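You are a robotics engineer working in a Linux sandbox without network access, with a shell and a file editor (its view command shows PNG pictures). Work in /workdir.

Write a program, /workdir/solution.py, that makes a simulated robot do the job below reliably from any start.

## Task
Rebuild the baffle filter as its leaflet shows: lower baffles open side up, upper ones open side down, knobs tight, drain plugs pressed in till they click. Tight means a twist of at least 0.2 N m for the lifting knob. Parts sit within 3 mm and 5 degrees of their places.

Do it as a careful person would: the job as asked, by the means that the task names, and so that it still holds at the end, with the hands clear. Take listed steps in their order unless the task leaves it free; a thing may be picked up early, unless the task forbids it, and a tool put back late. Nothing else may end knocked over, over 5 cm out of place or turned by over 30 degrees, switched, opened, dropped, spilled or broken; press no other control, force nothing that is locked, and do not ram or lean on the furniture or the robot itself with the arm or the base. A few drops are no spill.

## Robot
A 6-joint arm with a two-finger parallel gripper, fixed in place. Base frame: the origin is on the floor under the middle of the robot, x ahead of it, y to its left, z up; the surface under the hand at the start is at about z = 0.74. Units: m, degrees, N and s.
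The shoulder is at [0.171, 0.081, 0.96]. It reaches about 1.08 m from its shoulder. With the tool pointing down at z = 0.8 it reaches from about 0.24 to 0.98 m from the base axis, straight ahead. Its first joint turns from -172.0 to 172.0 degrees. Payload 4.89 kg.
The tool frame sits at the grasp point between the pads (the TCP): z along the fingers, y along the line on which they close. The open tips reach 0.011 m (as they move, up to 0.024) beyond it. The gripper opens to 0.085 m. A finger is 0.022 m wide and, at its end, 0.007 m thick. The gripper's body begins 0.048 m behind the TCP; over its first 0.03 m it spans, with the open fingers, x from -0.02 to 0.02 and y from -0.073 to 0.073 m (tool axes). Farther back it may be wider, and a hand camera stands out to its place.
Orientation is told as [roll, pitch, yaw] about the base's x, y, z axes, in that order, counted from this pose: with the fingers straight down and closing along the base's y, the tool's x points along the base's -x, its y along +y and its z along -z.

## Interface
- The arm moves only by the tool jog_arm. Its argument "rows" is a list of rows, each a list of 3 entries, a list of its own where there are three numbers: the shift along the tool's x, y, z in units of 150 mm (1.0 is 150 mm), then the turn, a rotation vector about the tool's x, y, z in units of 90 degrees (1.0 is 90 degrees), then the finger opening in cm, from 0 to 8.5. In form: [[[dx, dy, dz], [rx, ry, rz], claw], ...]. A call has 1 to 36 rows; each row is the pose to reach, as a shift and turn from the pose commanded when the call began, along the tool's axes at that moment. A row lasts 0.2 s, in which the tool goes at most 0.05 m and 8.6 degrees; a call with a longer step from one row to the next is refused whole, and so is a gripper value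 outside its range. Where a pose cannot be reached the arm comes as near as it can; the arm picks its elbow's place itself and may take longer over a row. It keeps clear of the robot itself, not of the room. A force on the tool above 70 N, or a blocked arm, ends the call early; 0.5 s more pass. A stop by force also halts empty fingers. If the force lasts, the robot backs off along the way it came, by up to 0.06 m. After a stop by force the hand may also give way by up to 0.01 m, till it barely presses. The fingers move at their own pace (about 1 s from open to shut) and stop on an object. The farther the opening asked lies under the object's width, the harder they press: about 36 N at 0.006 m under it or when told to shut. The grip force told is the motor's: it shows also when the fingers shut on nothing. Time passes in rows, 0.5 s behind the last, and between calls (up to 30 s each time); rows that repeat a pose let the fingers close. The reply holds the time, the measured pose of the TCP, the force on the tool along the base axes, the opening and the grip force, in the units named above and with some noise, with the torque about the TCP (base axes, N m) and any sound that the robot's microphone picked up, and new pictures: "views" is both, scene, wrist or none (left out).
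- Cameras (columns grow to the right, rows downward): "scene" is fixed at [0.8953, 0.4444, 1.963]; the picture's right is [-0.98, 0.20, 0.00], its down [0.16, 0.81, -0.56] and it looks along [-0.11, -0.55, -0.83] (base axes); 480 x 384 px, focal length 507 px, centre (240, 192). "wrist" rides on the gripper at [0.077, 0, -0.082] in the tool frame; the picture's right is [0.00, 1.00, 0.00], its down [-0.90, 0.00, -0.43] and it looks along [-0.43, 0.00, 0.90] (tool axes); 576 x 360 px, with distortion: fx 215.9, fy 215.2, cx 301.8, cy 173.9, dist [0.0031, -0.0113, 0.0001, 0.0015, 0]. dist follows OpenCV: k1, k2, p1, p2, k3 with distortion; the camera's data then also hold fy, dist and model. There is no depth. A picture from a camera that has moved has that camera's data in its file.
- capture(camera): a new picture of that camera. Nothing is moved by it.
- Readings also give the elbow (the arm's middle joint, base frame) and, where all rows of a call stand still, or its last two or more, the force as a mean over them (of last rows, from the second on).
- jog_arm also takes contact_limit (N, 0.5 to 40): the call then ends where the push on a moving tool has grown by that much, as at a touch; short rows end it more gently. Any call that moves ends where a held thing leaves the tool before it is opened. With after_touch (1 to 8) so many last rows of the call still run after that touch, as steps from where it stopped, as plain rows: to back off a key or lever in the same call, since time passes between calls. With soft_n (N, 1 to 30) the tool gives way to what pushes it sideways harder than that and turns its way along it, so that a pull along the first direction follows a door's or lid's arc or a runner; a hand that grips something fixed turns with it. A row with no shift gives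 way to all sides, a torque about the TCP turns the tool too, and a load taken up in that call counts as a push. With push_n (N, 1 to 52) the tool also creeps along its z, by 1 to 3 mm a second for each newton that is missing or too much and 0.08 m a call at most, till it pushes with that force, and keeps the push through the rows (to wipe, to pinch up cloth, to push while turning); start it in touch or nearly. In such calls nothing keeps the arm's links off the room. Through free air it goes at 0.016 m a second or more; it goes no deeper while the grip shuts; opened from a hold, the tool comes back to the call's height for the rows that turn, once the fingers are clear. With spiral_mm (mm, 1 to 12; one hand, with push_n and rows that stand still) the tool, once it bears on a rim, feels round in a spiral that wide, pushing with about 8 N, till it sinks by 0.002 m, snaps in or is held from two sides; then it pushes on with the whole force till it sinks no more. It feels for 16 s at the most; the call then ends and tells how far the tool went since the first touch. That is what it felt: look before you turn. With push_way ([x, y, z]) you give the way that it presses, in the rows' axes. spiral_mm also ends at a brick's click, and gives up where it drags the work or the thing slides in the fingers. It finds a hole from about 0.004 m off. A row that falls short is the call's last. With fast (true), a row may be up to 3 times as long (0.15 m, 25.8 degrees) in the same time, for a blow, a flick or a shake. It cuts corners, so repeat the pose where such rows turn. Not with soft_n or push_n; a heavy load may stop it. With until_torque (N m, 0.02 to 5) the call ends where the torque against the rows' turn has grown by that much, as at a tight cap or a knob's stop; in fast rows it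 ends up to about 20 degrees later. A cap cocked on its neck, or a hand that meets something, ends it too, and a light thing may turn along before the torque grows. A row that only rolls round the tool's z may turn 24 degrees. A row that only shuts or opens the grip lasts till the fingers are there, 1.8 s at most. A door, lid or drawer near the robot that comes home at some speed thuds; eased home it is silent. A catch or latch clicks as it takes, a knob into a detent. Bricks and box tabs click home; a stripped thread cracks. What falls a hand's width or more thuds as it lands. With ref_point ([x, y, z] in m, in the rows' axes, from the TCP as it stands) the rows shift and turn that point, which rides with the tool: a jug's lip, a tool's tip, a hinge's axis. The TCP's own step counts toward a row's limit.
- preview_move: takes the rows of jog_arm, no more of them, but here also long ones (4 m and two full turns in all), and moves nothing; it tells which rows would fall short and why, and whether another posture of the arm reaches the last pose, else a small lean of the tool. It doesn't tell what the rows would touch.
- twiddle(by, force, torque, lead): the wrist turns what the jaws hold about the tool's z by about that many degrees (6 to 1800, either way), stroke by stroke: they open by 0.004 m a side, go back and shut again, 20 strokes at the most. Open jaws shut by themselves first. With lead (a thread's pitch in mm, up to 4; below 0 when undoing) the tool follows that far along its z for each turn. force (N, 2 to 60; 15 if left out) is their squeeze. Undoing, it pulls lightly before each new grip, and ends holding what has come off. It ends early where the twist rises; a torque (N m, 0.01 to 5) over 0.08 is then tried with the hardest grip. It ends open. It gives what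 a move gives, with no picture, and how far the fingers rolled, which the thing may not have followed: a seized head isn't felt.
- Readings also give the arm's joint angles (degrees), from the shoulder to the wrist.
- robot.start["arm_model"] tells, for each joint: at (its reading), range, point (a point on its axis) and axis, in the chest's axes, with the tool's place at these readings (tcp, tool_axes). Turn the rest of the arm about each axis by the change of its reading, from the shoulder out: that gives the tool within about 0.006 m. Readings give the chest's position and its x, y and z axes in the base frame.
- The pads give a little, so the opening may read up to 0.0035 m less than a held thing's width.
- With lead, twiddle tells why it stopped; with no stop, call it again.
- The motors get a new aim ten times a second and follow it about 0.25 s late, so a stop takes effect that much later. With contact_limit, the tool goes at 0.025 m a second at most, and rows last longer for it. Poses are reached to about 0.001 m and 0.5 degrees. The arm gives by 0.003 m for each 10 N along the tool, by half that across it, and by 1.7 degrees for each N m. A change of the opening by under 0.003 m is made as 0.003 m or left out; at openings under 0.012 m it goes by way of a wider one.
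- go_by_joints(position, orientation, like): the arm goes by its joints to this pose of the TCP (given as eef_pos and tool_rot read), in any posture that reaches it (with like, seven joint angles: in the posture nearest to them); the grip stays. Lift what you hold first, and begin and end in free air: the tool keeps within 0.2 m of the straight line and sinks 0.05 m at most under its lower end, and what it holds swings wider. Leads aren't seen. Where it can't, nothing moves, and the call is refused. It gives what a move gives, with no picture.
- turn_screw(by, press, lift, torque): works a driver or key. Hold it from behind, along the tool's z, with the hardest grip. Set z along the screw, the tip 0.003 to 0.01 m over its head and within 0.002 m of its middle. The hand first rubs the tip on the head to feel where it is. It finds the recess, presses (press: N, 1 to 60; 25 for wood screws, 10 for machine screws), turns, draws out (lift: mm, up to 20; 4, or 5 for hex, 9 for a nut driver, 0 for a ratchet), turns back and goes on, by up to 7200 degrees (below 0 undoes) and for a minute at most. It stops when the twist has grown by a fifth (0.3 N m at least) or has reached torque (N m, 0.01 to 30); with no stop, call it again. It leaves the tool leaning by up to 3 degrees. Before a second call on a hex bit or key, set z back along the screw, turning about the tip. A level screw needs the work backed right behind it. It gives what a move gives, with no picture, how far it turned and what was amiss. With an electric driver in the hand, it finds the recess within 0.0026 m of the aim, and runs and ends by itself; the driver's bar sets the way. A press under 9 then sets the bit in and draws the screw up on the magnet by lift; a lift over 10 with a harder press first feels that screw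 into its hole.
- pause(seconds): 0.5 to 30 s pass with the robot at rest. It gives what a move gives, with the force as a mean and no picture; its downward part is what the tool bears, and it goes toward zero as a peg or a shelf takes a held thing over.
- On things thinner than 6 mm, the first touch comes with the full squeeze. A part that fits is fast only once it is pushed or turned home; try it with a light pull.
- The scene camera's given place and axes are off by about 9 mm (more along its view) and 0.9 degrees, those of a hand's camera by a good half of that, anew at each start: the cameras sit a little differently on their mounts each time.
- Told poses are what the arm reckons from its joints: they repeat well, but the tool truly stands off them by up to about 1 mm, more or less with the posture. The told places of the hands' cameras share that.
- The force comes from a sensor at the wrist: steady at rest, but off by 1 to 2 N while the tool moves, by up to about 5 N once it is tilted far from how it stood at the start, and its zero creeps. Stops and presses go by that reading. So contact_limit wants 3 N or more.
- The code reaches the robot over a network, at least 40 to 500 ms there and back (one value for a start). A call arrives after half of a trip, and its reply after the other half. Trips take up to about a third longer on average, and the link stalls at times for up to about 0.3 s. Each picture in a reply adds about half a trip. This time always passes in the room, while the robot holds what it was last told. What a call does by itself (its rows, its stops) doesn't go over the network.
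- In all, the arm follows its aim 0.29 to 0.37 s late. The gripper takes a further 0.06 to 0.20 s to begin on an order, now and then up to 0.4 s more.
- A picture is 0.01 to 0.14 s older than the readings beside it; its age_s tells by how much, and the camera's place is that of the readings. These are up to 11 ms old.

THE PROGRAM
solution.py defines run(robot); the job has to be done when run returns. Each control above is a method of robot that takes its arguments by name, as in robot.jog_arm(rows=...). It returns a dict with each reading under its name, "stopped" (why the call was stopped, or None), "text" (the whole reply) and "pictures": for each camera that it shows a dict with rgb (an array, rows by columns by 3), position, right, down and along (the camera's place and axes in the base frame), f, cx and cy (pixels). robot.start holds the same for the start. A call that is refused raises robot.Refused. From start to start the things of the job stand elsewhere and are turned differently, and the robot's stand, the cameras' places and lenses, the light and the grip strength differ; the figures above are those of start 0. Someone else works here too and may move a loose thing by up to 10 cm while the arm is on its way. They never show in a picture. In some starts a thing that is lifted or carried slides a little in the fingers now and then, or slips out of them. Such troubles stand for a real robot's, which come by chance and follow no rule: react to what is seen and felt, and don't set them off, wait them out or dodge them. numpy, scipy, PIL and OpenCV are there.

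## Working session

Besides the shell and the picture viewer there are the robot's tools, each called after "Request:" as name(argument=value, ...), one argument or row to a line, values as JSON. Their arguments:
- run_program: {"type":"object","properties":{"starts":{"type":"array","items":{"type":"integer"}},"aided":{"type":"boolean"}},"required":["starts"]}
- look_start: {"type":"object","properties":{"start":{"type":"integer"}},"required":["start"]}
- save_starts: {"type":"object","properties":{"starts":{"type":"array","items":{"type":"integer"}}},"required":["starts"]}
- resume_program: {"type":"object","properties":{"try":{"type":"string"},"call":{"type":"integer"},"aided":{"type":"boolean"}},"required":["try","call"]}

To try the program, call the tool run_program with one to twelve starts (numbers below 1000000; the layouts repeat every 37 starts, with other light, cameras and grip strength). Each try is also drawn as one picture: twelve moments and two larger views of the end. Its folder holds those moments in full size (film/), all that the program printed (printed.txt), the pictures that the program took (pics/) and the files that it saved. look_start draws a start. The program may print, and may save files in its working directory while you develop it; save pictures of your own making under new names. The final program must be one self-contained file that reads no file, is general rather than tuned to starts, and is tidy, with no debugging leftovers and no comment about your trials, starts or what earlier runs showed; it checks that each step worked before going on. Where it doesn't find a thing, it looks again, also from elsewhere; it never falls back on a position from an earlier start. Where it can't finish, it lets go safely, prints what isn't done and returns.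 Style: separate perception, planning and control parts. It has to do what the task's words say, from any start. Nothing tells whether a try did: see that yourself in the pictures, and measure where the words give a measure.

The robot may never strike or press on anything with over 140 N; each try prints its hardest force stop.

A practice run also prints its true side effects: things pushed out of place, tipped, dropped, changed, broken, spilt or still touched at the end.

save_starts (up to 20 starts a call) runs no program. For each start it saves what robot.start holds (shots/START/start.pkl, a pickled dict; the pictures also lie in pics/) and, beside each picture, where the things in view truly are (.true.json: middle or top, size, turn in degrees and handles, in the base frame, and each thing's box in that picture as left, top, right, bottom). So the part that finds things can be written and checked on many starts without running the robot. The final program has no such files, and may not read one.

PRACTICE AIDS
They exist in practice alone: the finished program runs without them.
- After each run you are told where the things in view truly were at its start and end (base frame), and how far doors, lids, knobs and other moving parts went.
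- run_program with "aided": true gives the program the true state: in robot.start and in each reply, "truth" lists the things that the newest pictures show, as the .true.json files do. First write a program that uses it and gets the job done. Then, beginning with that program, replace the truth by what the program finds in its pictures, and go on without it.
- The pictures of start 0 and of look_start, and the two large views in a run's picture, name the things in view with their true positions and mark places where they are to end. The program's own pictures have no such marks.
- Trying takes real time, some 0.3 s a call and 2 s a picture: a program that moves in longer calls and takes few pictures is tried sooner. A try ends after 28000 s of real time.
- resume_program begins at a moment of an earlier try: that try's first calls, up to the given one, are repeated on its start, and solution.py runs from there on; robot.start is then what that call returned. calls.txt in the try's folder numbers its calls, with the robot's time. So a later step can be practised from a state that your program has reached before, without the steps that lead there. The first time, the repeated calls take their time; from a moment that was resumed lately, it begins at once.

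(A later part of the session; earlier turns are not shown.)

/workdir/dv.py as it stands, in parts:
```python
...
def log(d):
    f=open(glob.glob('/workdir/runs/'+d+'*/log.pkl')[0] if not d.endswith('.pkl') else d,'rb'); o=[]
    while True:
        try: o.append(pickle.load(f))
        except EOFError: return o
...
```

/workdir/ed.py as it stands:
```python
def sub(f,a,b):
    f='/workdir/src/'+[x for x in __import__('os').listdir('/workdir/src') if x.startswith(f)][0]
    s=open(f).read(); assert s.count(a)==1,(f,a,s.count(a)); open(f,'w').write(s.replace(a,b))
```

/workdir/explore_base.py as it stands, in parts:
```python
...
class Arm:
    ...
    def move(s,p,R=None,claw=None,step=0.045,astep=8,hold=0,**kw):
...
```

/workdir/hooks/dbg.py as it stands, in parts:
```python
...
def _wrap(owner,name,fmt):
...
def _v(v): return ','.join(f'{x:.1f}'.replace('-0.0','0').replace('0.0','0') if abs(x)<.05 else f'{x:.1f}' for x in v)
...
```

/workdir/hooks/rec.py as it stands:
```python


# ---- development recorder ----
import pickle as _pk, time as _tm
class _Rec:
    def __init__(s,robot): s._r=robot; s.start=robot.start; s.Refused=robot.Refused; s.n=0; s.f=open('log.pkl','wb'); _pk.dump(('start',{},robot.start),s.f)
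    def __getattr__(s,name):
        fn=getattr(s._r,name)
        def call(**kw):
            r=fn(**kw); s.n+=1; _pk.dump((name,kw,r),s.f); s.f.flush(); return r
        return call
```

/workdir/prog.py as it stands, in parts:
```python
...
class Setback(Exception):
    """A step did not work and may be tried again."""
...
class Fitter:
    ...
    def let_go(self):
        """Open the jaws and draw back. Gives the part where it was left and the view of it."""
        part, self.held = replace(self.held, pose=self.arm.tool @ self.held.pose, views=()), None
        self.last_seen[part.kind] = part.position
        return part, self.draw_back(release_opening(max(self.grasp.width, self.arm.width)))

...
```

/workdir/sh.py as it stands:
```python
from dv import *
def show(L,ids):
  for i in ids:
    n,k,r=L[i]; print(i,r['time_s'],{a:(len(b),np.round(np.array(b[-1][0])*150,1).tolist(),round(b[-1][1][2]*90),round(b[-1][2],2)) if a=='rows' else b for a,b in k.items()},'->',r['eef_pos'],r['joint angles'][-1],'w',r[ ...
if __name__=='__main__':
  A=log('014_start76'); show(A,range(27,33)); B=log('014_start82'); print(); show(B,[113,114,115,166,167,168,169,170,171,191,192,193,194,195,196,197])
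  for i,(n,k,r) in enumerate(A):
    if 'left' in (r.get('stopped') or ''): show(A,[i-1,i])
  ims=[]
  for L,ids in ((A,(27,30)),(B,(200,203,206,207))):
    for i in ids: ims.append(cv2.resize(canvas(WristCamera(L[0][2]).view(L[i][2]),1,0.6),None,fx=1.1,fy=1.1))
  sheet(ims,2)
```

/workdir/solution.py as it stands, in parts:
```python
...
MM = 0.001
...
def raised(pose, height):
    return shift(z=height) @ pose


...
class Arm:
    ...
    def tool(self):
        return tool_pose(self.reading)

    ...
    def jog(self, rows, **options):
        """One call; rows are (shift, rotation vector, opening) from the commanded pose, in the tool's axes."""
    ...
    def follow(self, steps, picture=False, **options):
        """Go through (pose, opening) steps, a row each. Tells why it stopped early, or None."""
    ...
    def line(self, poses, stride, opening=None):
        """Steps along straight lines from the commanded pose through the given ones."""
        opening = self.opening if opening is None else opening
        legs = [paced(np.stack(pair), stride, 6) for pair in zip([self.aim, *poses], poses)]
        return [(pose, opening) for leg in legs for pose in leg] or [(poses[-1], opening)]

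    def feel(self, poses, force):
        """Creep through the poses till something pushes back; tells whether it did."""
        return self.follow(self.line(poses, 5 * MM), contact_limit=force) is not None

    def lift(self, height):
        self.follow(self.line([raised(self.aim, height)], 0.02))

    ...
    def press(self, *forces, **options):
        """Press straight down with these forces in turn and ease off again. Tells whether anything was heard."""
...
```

```bash
cd /workdir; export OMP_NUM_THREADS=1 OPENBLAS_NUM_THREADS=1; cat build.sh; N=2 python3 mkresume.py 025_start166 223; tail -22 solution.py | cut -c1-250; sed -n 220,226p runs/025_start166/calls.txt
```

```text
#!/bin/bash
cd /workdir; cat src/[a-y]_*.py > prog.py
if [ "$1" = final ]; then cp prog.py solution.py; elif [ -n "$1" ]; then cat prog.py hooks/rec.py hooks/$1.py > solution.py; fi
    if _N[0]>_LIM[0]: raise Stuck('dev limit')
    return _fh(s)
Fitter.free_hand=_free
def run(robot):
    _R[0]=robot=_Rec(robot)
    _run(robot); _say('end')

_S0={'eef_pos': [0.5695, 0.0268, 1.0622], 'tool_rot': [0.0, 0.0, 0.1], 'chest position': [-0.0, 0.0001, 0.96], 'arm_model': {'at': [-12.24, 1.17, 0.0, 100.7, 101.87, 90.01, -12.28], 'range': [[-170.0, 170.0], [-95.0, 112.0], [0.0, 0.0], [2.0, 164.0],
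def run(robot):
    _R[0]=robot=_Rec(robot); K={k.name:k for k in (BAFFLE,BAR,KNOB,PLUG)}
    sc=Scout.__new__(Scout); sc.robot,sc.arm,sc.eyes=robot,Arm(robot),defaultdict(list)
    sc.camera,sc.kinematics=WristCamera(_S0),Kinematics(_S0); sc.camera.mount=np.array([[0.007855523171125974, -0.9019858853930706, -0.43169405058141025, 0.07012643697615624], [0.9999434809529476, 0.003992677621498516, 0.009853599601839796, 0.0023280
    st=sc.stock=Stock(np.array([[0.9999999918817314, 0.00011234821105322882, 6.012001177959973e-05, 0.6855873259752167], [-0.00011234569053062153, 0.9999999928103039, -4.1926587186620864e-05, 0.09503918073734192], [-6.0124721724421155e-05, 4.19198326
    st.loose=[Thing(K[k].shape,np.array(p),K[k]) for k,p in [('drain plug', [[0.9988351662816948, -0.036365669942280125, 0.03171511703695922, 0.754204907592707], [-0.03751568080684612, -0.9986309547054486, 0.03645257189394651, -0.3577924351480493], [
    f=Fitter(sc); todo=[x for x in SEATS if not st.holds(x)]
    try:
        if []:
            f.last_seen[todo[0].kind]=np.array([]); f.counted=st.count(todo[0].kind)+1; f.regroup(todo[0],None)
        for seat in todo[:_SEATS[0]]: f.fill(seat); print('done',seat.name)
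    except (Stuck,Setback,Interrupted) as e: print('stuck',e)
    sc.arm.lift(0.08)
_SEATS=[2]
220 669.1 s jog_arm
221 673.0 s jog_arm
222 675.2 s jog_arm
223 676.4 s jog_arm
224 682.3 s jog_arm
225 686.8 s jog_arm
226 691.9 s jog_arm
```

Request:
resume_program(
  try="025_start166",
  call=223,
)

```text
start 166: the program ran to its end; ended at 780 s after 25 calls; force stops 0; side effects: none; picture: runs/026_start166/film.png
truly, at the start (base frame, m): baffle middle [0.535, 0.395, 0.757], turned 0.0 degrees; baffle middle [0.595, 0.395, 0.757], turned 0.0 degrees; baffle middle [0.655, 0.395, 0.757], turned 0.0 degrees; baffle middle [0.715, 0.395, 0.757], turned 0.0 degrees; baffle middle [0.774, 0.333, 0.757], turned 180.0 degrees; baffle middle [0.835, 0.395, 0.757], turned 0.0 degrees; baffle middle [0.535, -0.205, 0.757], turned -180.0 degrees; baffle middle [0.595, -0.205, 0.757], turned -180.0 degrees; baffle middle [0.655, -0.205, 0.757], turned -180.0 degrees; baffle middle [0.715, -0.205, 0.757], turned -180.0 degrees; baffle middle [0.775, -0.205, 0.757], turned -180.0 degrees; keeper bar middle [0.769, 0.095, 0.755], turned -90.0 degrees; keeper bar middle [0.831, 0.095, 0.755], turned 90.0 degrees; lifting knob middle [0.833, -0.13, 0.763], turned -90.0 degrees; lifting knob middle [0.825, -0.274, 0.764], turned 110.0 degrees; drain plug middle [0.676, -0.319, 0.758], turned -170.0 degrees
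truly, at the end (base frame, m): baffle middle [0.621, -0.019, 0.763], turned -90.0 degrees; baffle middle [0.62, 0.027, 0.763], turned -90.0 degrees; baffle middle [0.62, 0.073, 0.763], turned 90.0 degrees; baffle middle [0.62, 0.119, 0.763], turned -90.0 degrees; baffle middle [0.62, 0.165, 0.763], turned 90.0 degrees; baffle middle [0.62, 0.211, 0.763], turned -90.0 degrees; baffle middle [0.62, 0.004, 0.771], turned -90.0 degrees; baffle middle [0.62, 0.05, 0.771], turned -90.0 degrees; baffle middle [0.62, 0.096, 0.771], turned -90.0 degrees; baffle middle [0.62, 0.142, 0.771], turned -90.0 degrees; baffle middle [0.62, 0.188, 0.771], turned -90.0 degrees; keeper bar middle [0.534, 0.095, 0.783], turned -90.0 degrees; keeper bar middle [0.706, 0.096, 0.783], turned 90.0 degrees; lifting knob middle [0.526, 0.095, 0.802], turned -105.0 degrees; drain plug middle [0.619, 0.243, 0.774], turned -166.0 degrees; drain plug middle [0.62, -0.052, 0.774], turned 43.0 degrees
done drain plug 2
```

```bash
cd /workdir; cat runs/026_start166/trace.txt; grep -l "force on the tool" runs/025_*/trace.txt; for s in 168 184; do grep -n -B3 -A2 -i "70 N\|force" runs/025_start$s/trace.txt | cut -c1-200; done
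```

```text
3/696 approach drain plug 2 drain [754, -358, 747]/178 STAGE lean 57>35 w16+16 cost 9.1
4/706 feel False left -0.1,-0.3,0.2 F -1.0,4.4,1.8
5/708 pick w 15.2 d 0.3,0,0.2 r 0,0,0
6/712 measure_held d 0.3,0,0.2 r 0,-0.2,0 s0.43
7/715 feel True left 0,0.4,-2.0 F 2.8,-1.3,-1.6
10/731 approach drain plug 2 drain [645, -244, 757]/90 lean 60>30 w16+16 cost 6.5
11/744 feel False left 0,0.1,0.1 F -0.4,3.7,2.9
12/746 pick w 14.7 d 0,0,-0.1 r 0,0,0
13/749 measure_held d 0.2,0,0.1 r 0,-0.6,0 s0.58
13/749 frame True d 0.1,-0.2,0 r 0,0,0 [0.66 0.66]
14/751 feel True left 0,0.4,-2.8 F 2.8,-1.0,-5.5
16/758 press (9,) {} False  z 798.5
16/758 lower True 0,-0.5,-2.1
18/762 frame True d 0.3,0.2,0 r 0,0,-0.1 [0.68 0.68]
18/762 shows_seated True d -0.5,0.2,-2.5 r -0.9,-0.5,0 e0.74 c0.97
20/766 jog heard snap
20/766 feel True left -0.4,0.3,-6.3 F 0.2,0.7,-0.4
23/776 press (24.0, 48) {} False  z 809.1
24/777 press_home True
runs/025_start168/trace.txt
runs/025_start184/trace.txt
167-213/633 shows_seated True d -0.3,0,-1.9 r -0.4,0.2,0 e0.79 c0.90
168-215/637 feel True left 0,-0.7,-7.6 F -0.1,0.3,0.4
169-216/638 jog heard snap
170:216/638 press (24.0, 48) {} True  the force on the tool passed its limit at 70 N (the readings a z 808.5
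171-217/639 press_home True
172-218/644 approach drain plug 2 drain [922, -210, 747]/90 STAGE lean 0>0 w16+16 cost 0.1
--
186-233/699 shows_seated True d -0.1,0.3,-2.0 r -0.9,-0.5,0 e0.77 c0.97
187-235/703 feel True left 0,0.2,-8.3 F -0.4,0,0.6
188-236/704 jog heard snap
189:236/704 press (24.0, 48) {} True  the force on the tool passed its limit at 70 N (the readings a z 808.6
190-237/705 press_home True
191-239/708 frame True d -0.2,0.4,0 r 0,0,0 [0.88 0.88]
167-210/582 shows_seated True d 0.1,0.1,-0.8 r 0.6,0.4,0 e0.69 c0.90
168-212/586 feel True left 0.4,0.3,-8.0 F -0.3,-0.4,1.1
169-213/587 jog heard snap
170:213/587 press (24.0, 48) {} True  the force on the tool passed its limit at 70 N (the readings a z 809.3
171-214/588 press_home True
172-215/593 approach drain plug 2 drain [876, -403, 748]/93 STAGE lean 12>15 w16+16 cost 2.0
```

```bash
cd /workdir; export OMP_NUM_THREADS=1; cat > t19.py <<'E'
from sh import *
L=log('025_start168'); show(L,range(214,218)); print(L[216][2]['text'][-900:])
L=log('026_start166'); show(L,range(19,25))
import glob
for d in sorted(glob.glob('runs/025*')):
    L=log(os.path.basename(d)); o=[]
    for n,k,r in L:
        if k.get('push_n',0)>=20: o.append(f"{k['push_n']:.0f}:{'S' if r.get('heard') else '-'}{r['force'][2]:.0f}@{r['eef_pos'][2]*1000:.1f}")
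    print(d[-3:],*o)
E
python3 t19.py
```

```text
214 634.9 {'rows': (3, [-31.5, 0.1, 43.8], -5, 0.0), 'fast': True} -> [0.6192, 0.2916, 0.8336] -19.6 w 0.0 27.3 F [-0.4, -0.4, 0.5] T [0.05, -0.07, -0.01] None 
215 636.9 {'rows': (6, [0.5, 0.5, 29.2], 0, 0.0), 'contact_limit': 4} -> [0.6183, 0.2924, 0.812] -19.6 w 0.0 27.0 F [-0.1, 0.3, 0.4] T [-0.03, -0.01, 0.0] None stopped in row 6: the force on the tool changed by as much as was asked; the commanded pose now lies on the row's line, as far along as the tool got
216 638.2 {'rows': (14, [0.0, 0.0, 0.0], 0, 0.0), 'push_n': 24.0, 'push_way': [-0.001745328365898309, -0.001745325707611866, 0.9999969538288952]} -> [0.618, 0.2917, 0.8085] -19.6 w 0.0 26.6 F [-0.5, -0.4, 1.6] T [0.09, -0.07, -0.01] snap stopped in row 4: the force on the tool passed its limit at 70 N (the readings are from after the stop); the commanded pose is now the measured one
217 639.2 {'rows': (1, [0.0, 0.0, -10.0], 0, 0.0)} -> [0.6176, 0.2919, 0.8181] -19.6 w 0.0 26.7 F [0.1, 0.5, -0.3] T [-0.07, 0.02, -0.03] None 
time_s: 638.2
eef_pos: [0.618, 0.2917, 0.8085]
tool_rot: [0.2, 0.1, 34.9]
force: [-0.5, -0.4, 1.6]
mean force: [-1.32, -0.09, 5.65]
torque: [0.09, -0.07, -0.01]
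gripper_width: 0.0
grip_force: 26.6
joint angles: [15.3, 32.6, 0.0, 100.4, 132.9, 89.9, -19.6]
elbow: [0.2791, 0.067, 1.318]
joints allow a turn about the tool's z of: [190.0, -150.0]
chest position: [-0.0002, -0.0001, 0.9601]
chest axes: [[1.0, 0.0, 0.0], [0.0, 1.0, 0.0], [0.0, 0.0, 1.0]]
heard: snap
stops so far: 1, the hardest at 70 N
stopped in row 4: the force on the tool passed its limit at 70 N (the readings are from after the stop); the commanded pose is now the measured one
19 763.9 {'rows': (3, [-32.9, -0.4, 41.5], -14, 0.0), 'fast': True} -> [0.6207, -0.0512, 0.8329] -63.9 w 0.0 27.5 F [0.6, -0.1, 0.2] T [0.02, 0.07, 0.02] None 
20 766.1 {'rows': (6, [0.2, 0.4, 28.7], 0, 0.0), 'contact_limit': 4} -> [0.6206, -0.0513, 0.8106] -63.9 w 0.0 27.4 F [0.2, 0.7, -0.4] T [-0.07, 0.03, 0.0] snap stopped in row 6: the force on the tool changed by as much as was asked; the commanded pose now lies on the row's line, as far along as the tool got
21 769.9 {'rows': (14, [0.0, 0.0, 0.0], 0, 0.0), 'push_n': 24.0, 'push_way': [0.0034906514152237317, 0.0017453177327606355, 0.9999923845803572]} -> [0.6206, -0.0516, 0.8089] -63.9 w 0.0 27.6 F [-5.1, 2.8, 24.4] T [-0.05, 0.28, 0.0] None 
22 773.8 {'rows': (14, [0.0, 0.0, 0.0], 0, 0.0), 'push_n': 48, 'push_way': [0.0034906514152237317, 0.0017453177327606355, 0.9999923845803572]} -> [0.6206, -0.0516, 0.8088] -63.9 w 0.0 27.9 F [-8.4, 3.4, 47.9] T [-0.03, 0.39, 0.0] None 
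23 776.1 {'rows': (6, [0.0, 0.0, 0.0], 0, 0.0), 'push_n': 1, 'push_way': [0.0034906514152237317, 0.0017453177327606355, 0.9999923845803572]} -> [0.6204, -0.0514, 0.8091] -63.9 w 0.0 27.8 F [1.0, 0.2, 0.6] T [-0.03, 0.12, 0.02] None 
24 777.3 {'rows': (1, [-0.0, -0.0, -10.0], 0, 0.0)} -> [0.6204, -0.0513, 0.8185] -63.9 w 0.0 27.6 F [0.6, 0.1, -0.8] T [0.01, 0.08, -0.01] None 
153 24:-23@808.8 48:-48@808.7 24:S25@808.7 48:-49@808.6
157 24:S24@808.5 48:-48@808.4 24:S23@808.5 48:-48@808.5
158 24:S23@808.8 48:-49@808.7 24:S24@809.1 48:-48@809.0
160 24:S25@808.2 48:-48@808.2 24:S24@808.2 48:-48@808.1
163 24:-23@809.1 48:-48@809.0 24:S24@809.0 48:-48@808.9
166 24:S23@808.6 48:-49@808.5
168 24:S2@808.5 24:S2@808.6
179 24:-24@809.1 48:-49@809.0 24:-25@808.8 48:-49@808.7
181 24:S23@808.6 48:-46@808.5 24:-26@808.8 48:-48@808.7
183 24:S25@808.6 48:-48@808.5 24:S25@808.4 48:-48@808.3
184 24:S2@809.3 24:-26@809.3 48:-48@809.2
210
```

```bash
cd /workdir; export OMP_NUM_THREADS=1 OPENBLAS_NUM_THREADS=1; cat > e.py <<'E'
from ed import sub
sub('m_','''    def press(self, *forces, **options):
        """Press straight down with these forces in turn and ease off again. Tells whether anything was heard."""
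        still, down = [((0, 0, 0), (0, 0, 0), self.opening)], [float(x) for x in -self.tool[2, :3]]
        heard = False
        for force in forces:
            heard |= "heard" in self.jog(still * 14, push_n=force, push_way=down, **options)
            if self.reading["stopped"]:
                break
        else:
            self.jog(still * 6, push_n=1, push_way=down)
        self.aim = self.tool
        return heard
''','''    def press(self, force, **options):
        """Press straight down with this force and ease off again."""
        still, down = [((0, 0, 0), (0, 0, 0), self.opening)], [float(x) for x in -self.tool[2, :3]]
        if not self.jog(still * 14, push_n=force, push_way=down, **options)["stopped"]:
            self.jog(still * 6, push_n=1, push_way=down)
        self.aim = self.tool

    def bear_down(self, home, force):
        """Aim so far under a pose that the arm's give presses with this force there; a snap cannot make it overshoot."""
        self.follow(self.line([raised(home, -force * self.GIVE)], 1.5 * MM))
''')
sub('m_','''    """Sends poses to the robot and keeps track of the pose last commanded."""
''','''    """Sends poses to the robot and keeps track of the pose last commanded."""

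    GIVE = 0.3 * MM    # for each newton along the tool
''')
sub('t_','''        for force in (48, 52, 52):
            if not arm.feel([raised(tool, -4 * MM)], 4):
                break
            clicked = arm.press(force / 2, force)
            height = arm.tool[2, 3] - tool[2, 3]
            arm.lift(10 * MM)
            if abs(height) < (3 * MM if clicked else 1.5 * MM):
                return True
        return False
''','''        for force in (45, 52, 52):
            if not arm.feel([raised(tool, -4 * MM)], 4):
                break
            arm.bear_down(tool, force)
            clicked, height = "heard" in arm.reading, arm.tool[2, 3] - tool[2, 3]
            arm.follow(arm.line([raised(tool, 15 * MM)], 6 * MM))
            if abs(height) < (3 * MM if clicked else 1.5 * MM):
                return True
        return False
''')
E
python3 e.py; cat >> hooks/dbg.py <<'E'
_wrap(Arm,'bear_down',lambda r,s,h,f:f"{f} h {(s.tool[2,3]-h[2,3])*1000:.1f} F {_v(s.reading['force'])} {(s.reading['stopped'] or '')[:80]}")
E
./build.sh; N=2 python3 mkresume.py 025_start166 198; grep -c bear_down solution.py
```

```text
3
```

Request:
resume_program(
  try="025_start166",
  call=198,
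)

```text
start 166: the program ran to its end; ended at 766 s after 49 calls; force stops 0; side effects: none; picture: runs/027_start166/film.png
truly, at the start (base frame, m): baffle middle [0.535, 0.395, 0.757], turned 0.0 degrees; baffle middle [0.595, 0.395, 0.757], turned 0.0 degrees; baffle middle [0.655, 0.395, 0.757], turned 0.0 degrees; baffle middle [0.715, 0.395, 0.757], turned 0.0 degrees; baffle middle [0.774, 0.333, 0.757], turned 180.0 degrees; baffle middle [0.835, 0.395, 0.757], turned 0.0 degrees; baffle middle [0.535, -0.205, 0.757], turned -180.0 degrees; baffle middle [0.595, -0.205, 0.757], turned -180.0 degrees; baffle middle [0.655, -0.205, 0.757], turned -180.0 degrees; baffle middle [0.715, -0.205, 0.757], turned -180.0 degrees; baffle middle [0.775, -0.205, 0.757], turned -180.0 degrees; keeper bar middle [0.769, 0.095, 0.755], turned -90.0 degrees; keeper bar middle [0.831, 0.095, 0.755], turned 90.0 degrees; lifting knob middle [0.833, -0.13, 0.763], turned -90.0 degrees; lifting knob middle [0.825, -0.274, 0.764], turned 110.0 degrees; drain plug middle [0.676, -0.319, 0.758], turned -170.0 degrees
truly, at the end (base frame, m): baffle middle [0.62, -0.019, 0.763], turned -90.0 degrees; baffle middle [0.62, 0.027, 0.763], turned -90.0 degrees; baffle middle [0.62, 0.073, 0.763], turned 90.0 degrees; baffle middle [0.62, 0.119, 0.763], turned -90.0 degrees; baffle middle [0.62, 0.165, 0.763], turned 90.0 degrees; baffle middle [0.62, 0.211, 0.763], turned -90.0 degrees; baffle middle [0.62, 0.004, 0.771], turned -90.0 degrees; baffle middle [0.62, 0.05, 0.771], turned -90.0 degrees; baffle middle [0.62, 0.096, 0.771], turned -90.0 degrees; baffle middle [0.62, 0.142, 0.771], turned -90.0 degrees; baffle middle [0.62, 0.188, 0.771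], turned -90.0 degrees; keeper bar middle [0.534, 0.095, 0.783], turned -90.0 degrees; keeper bar middle [0.706, 0.096, 0.783], turned 90.0 degrees; lifting knob middle [0.526, 0.095, 0.802], turned -105.0 degrees; drain plug middle [0.619, 0.243, 0.774], turned 49.0 degrees; drain plug middle [0.62, -0.052, 0.774], turned 43.0 degrees
done drain plug 1
done drain plug 2
```

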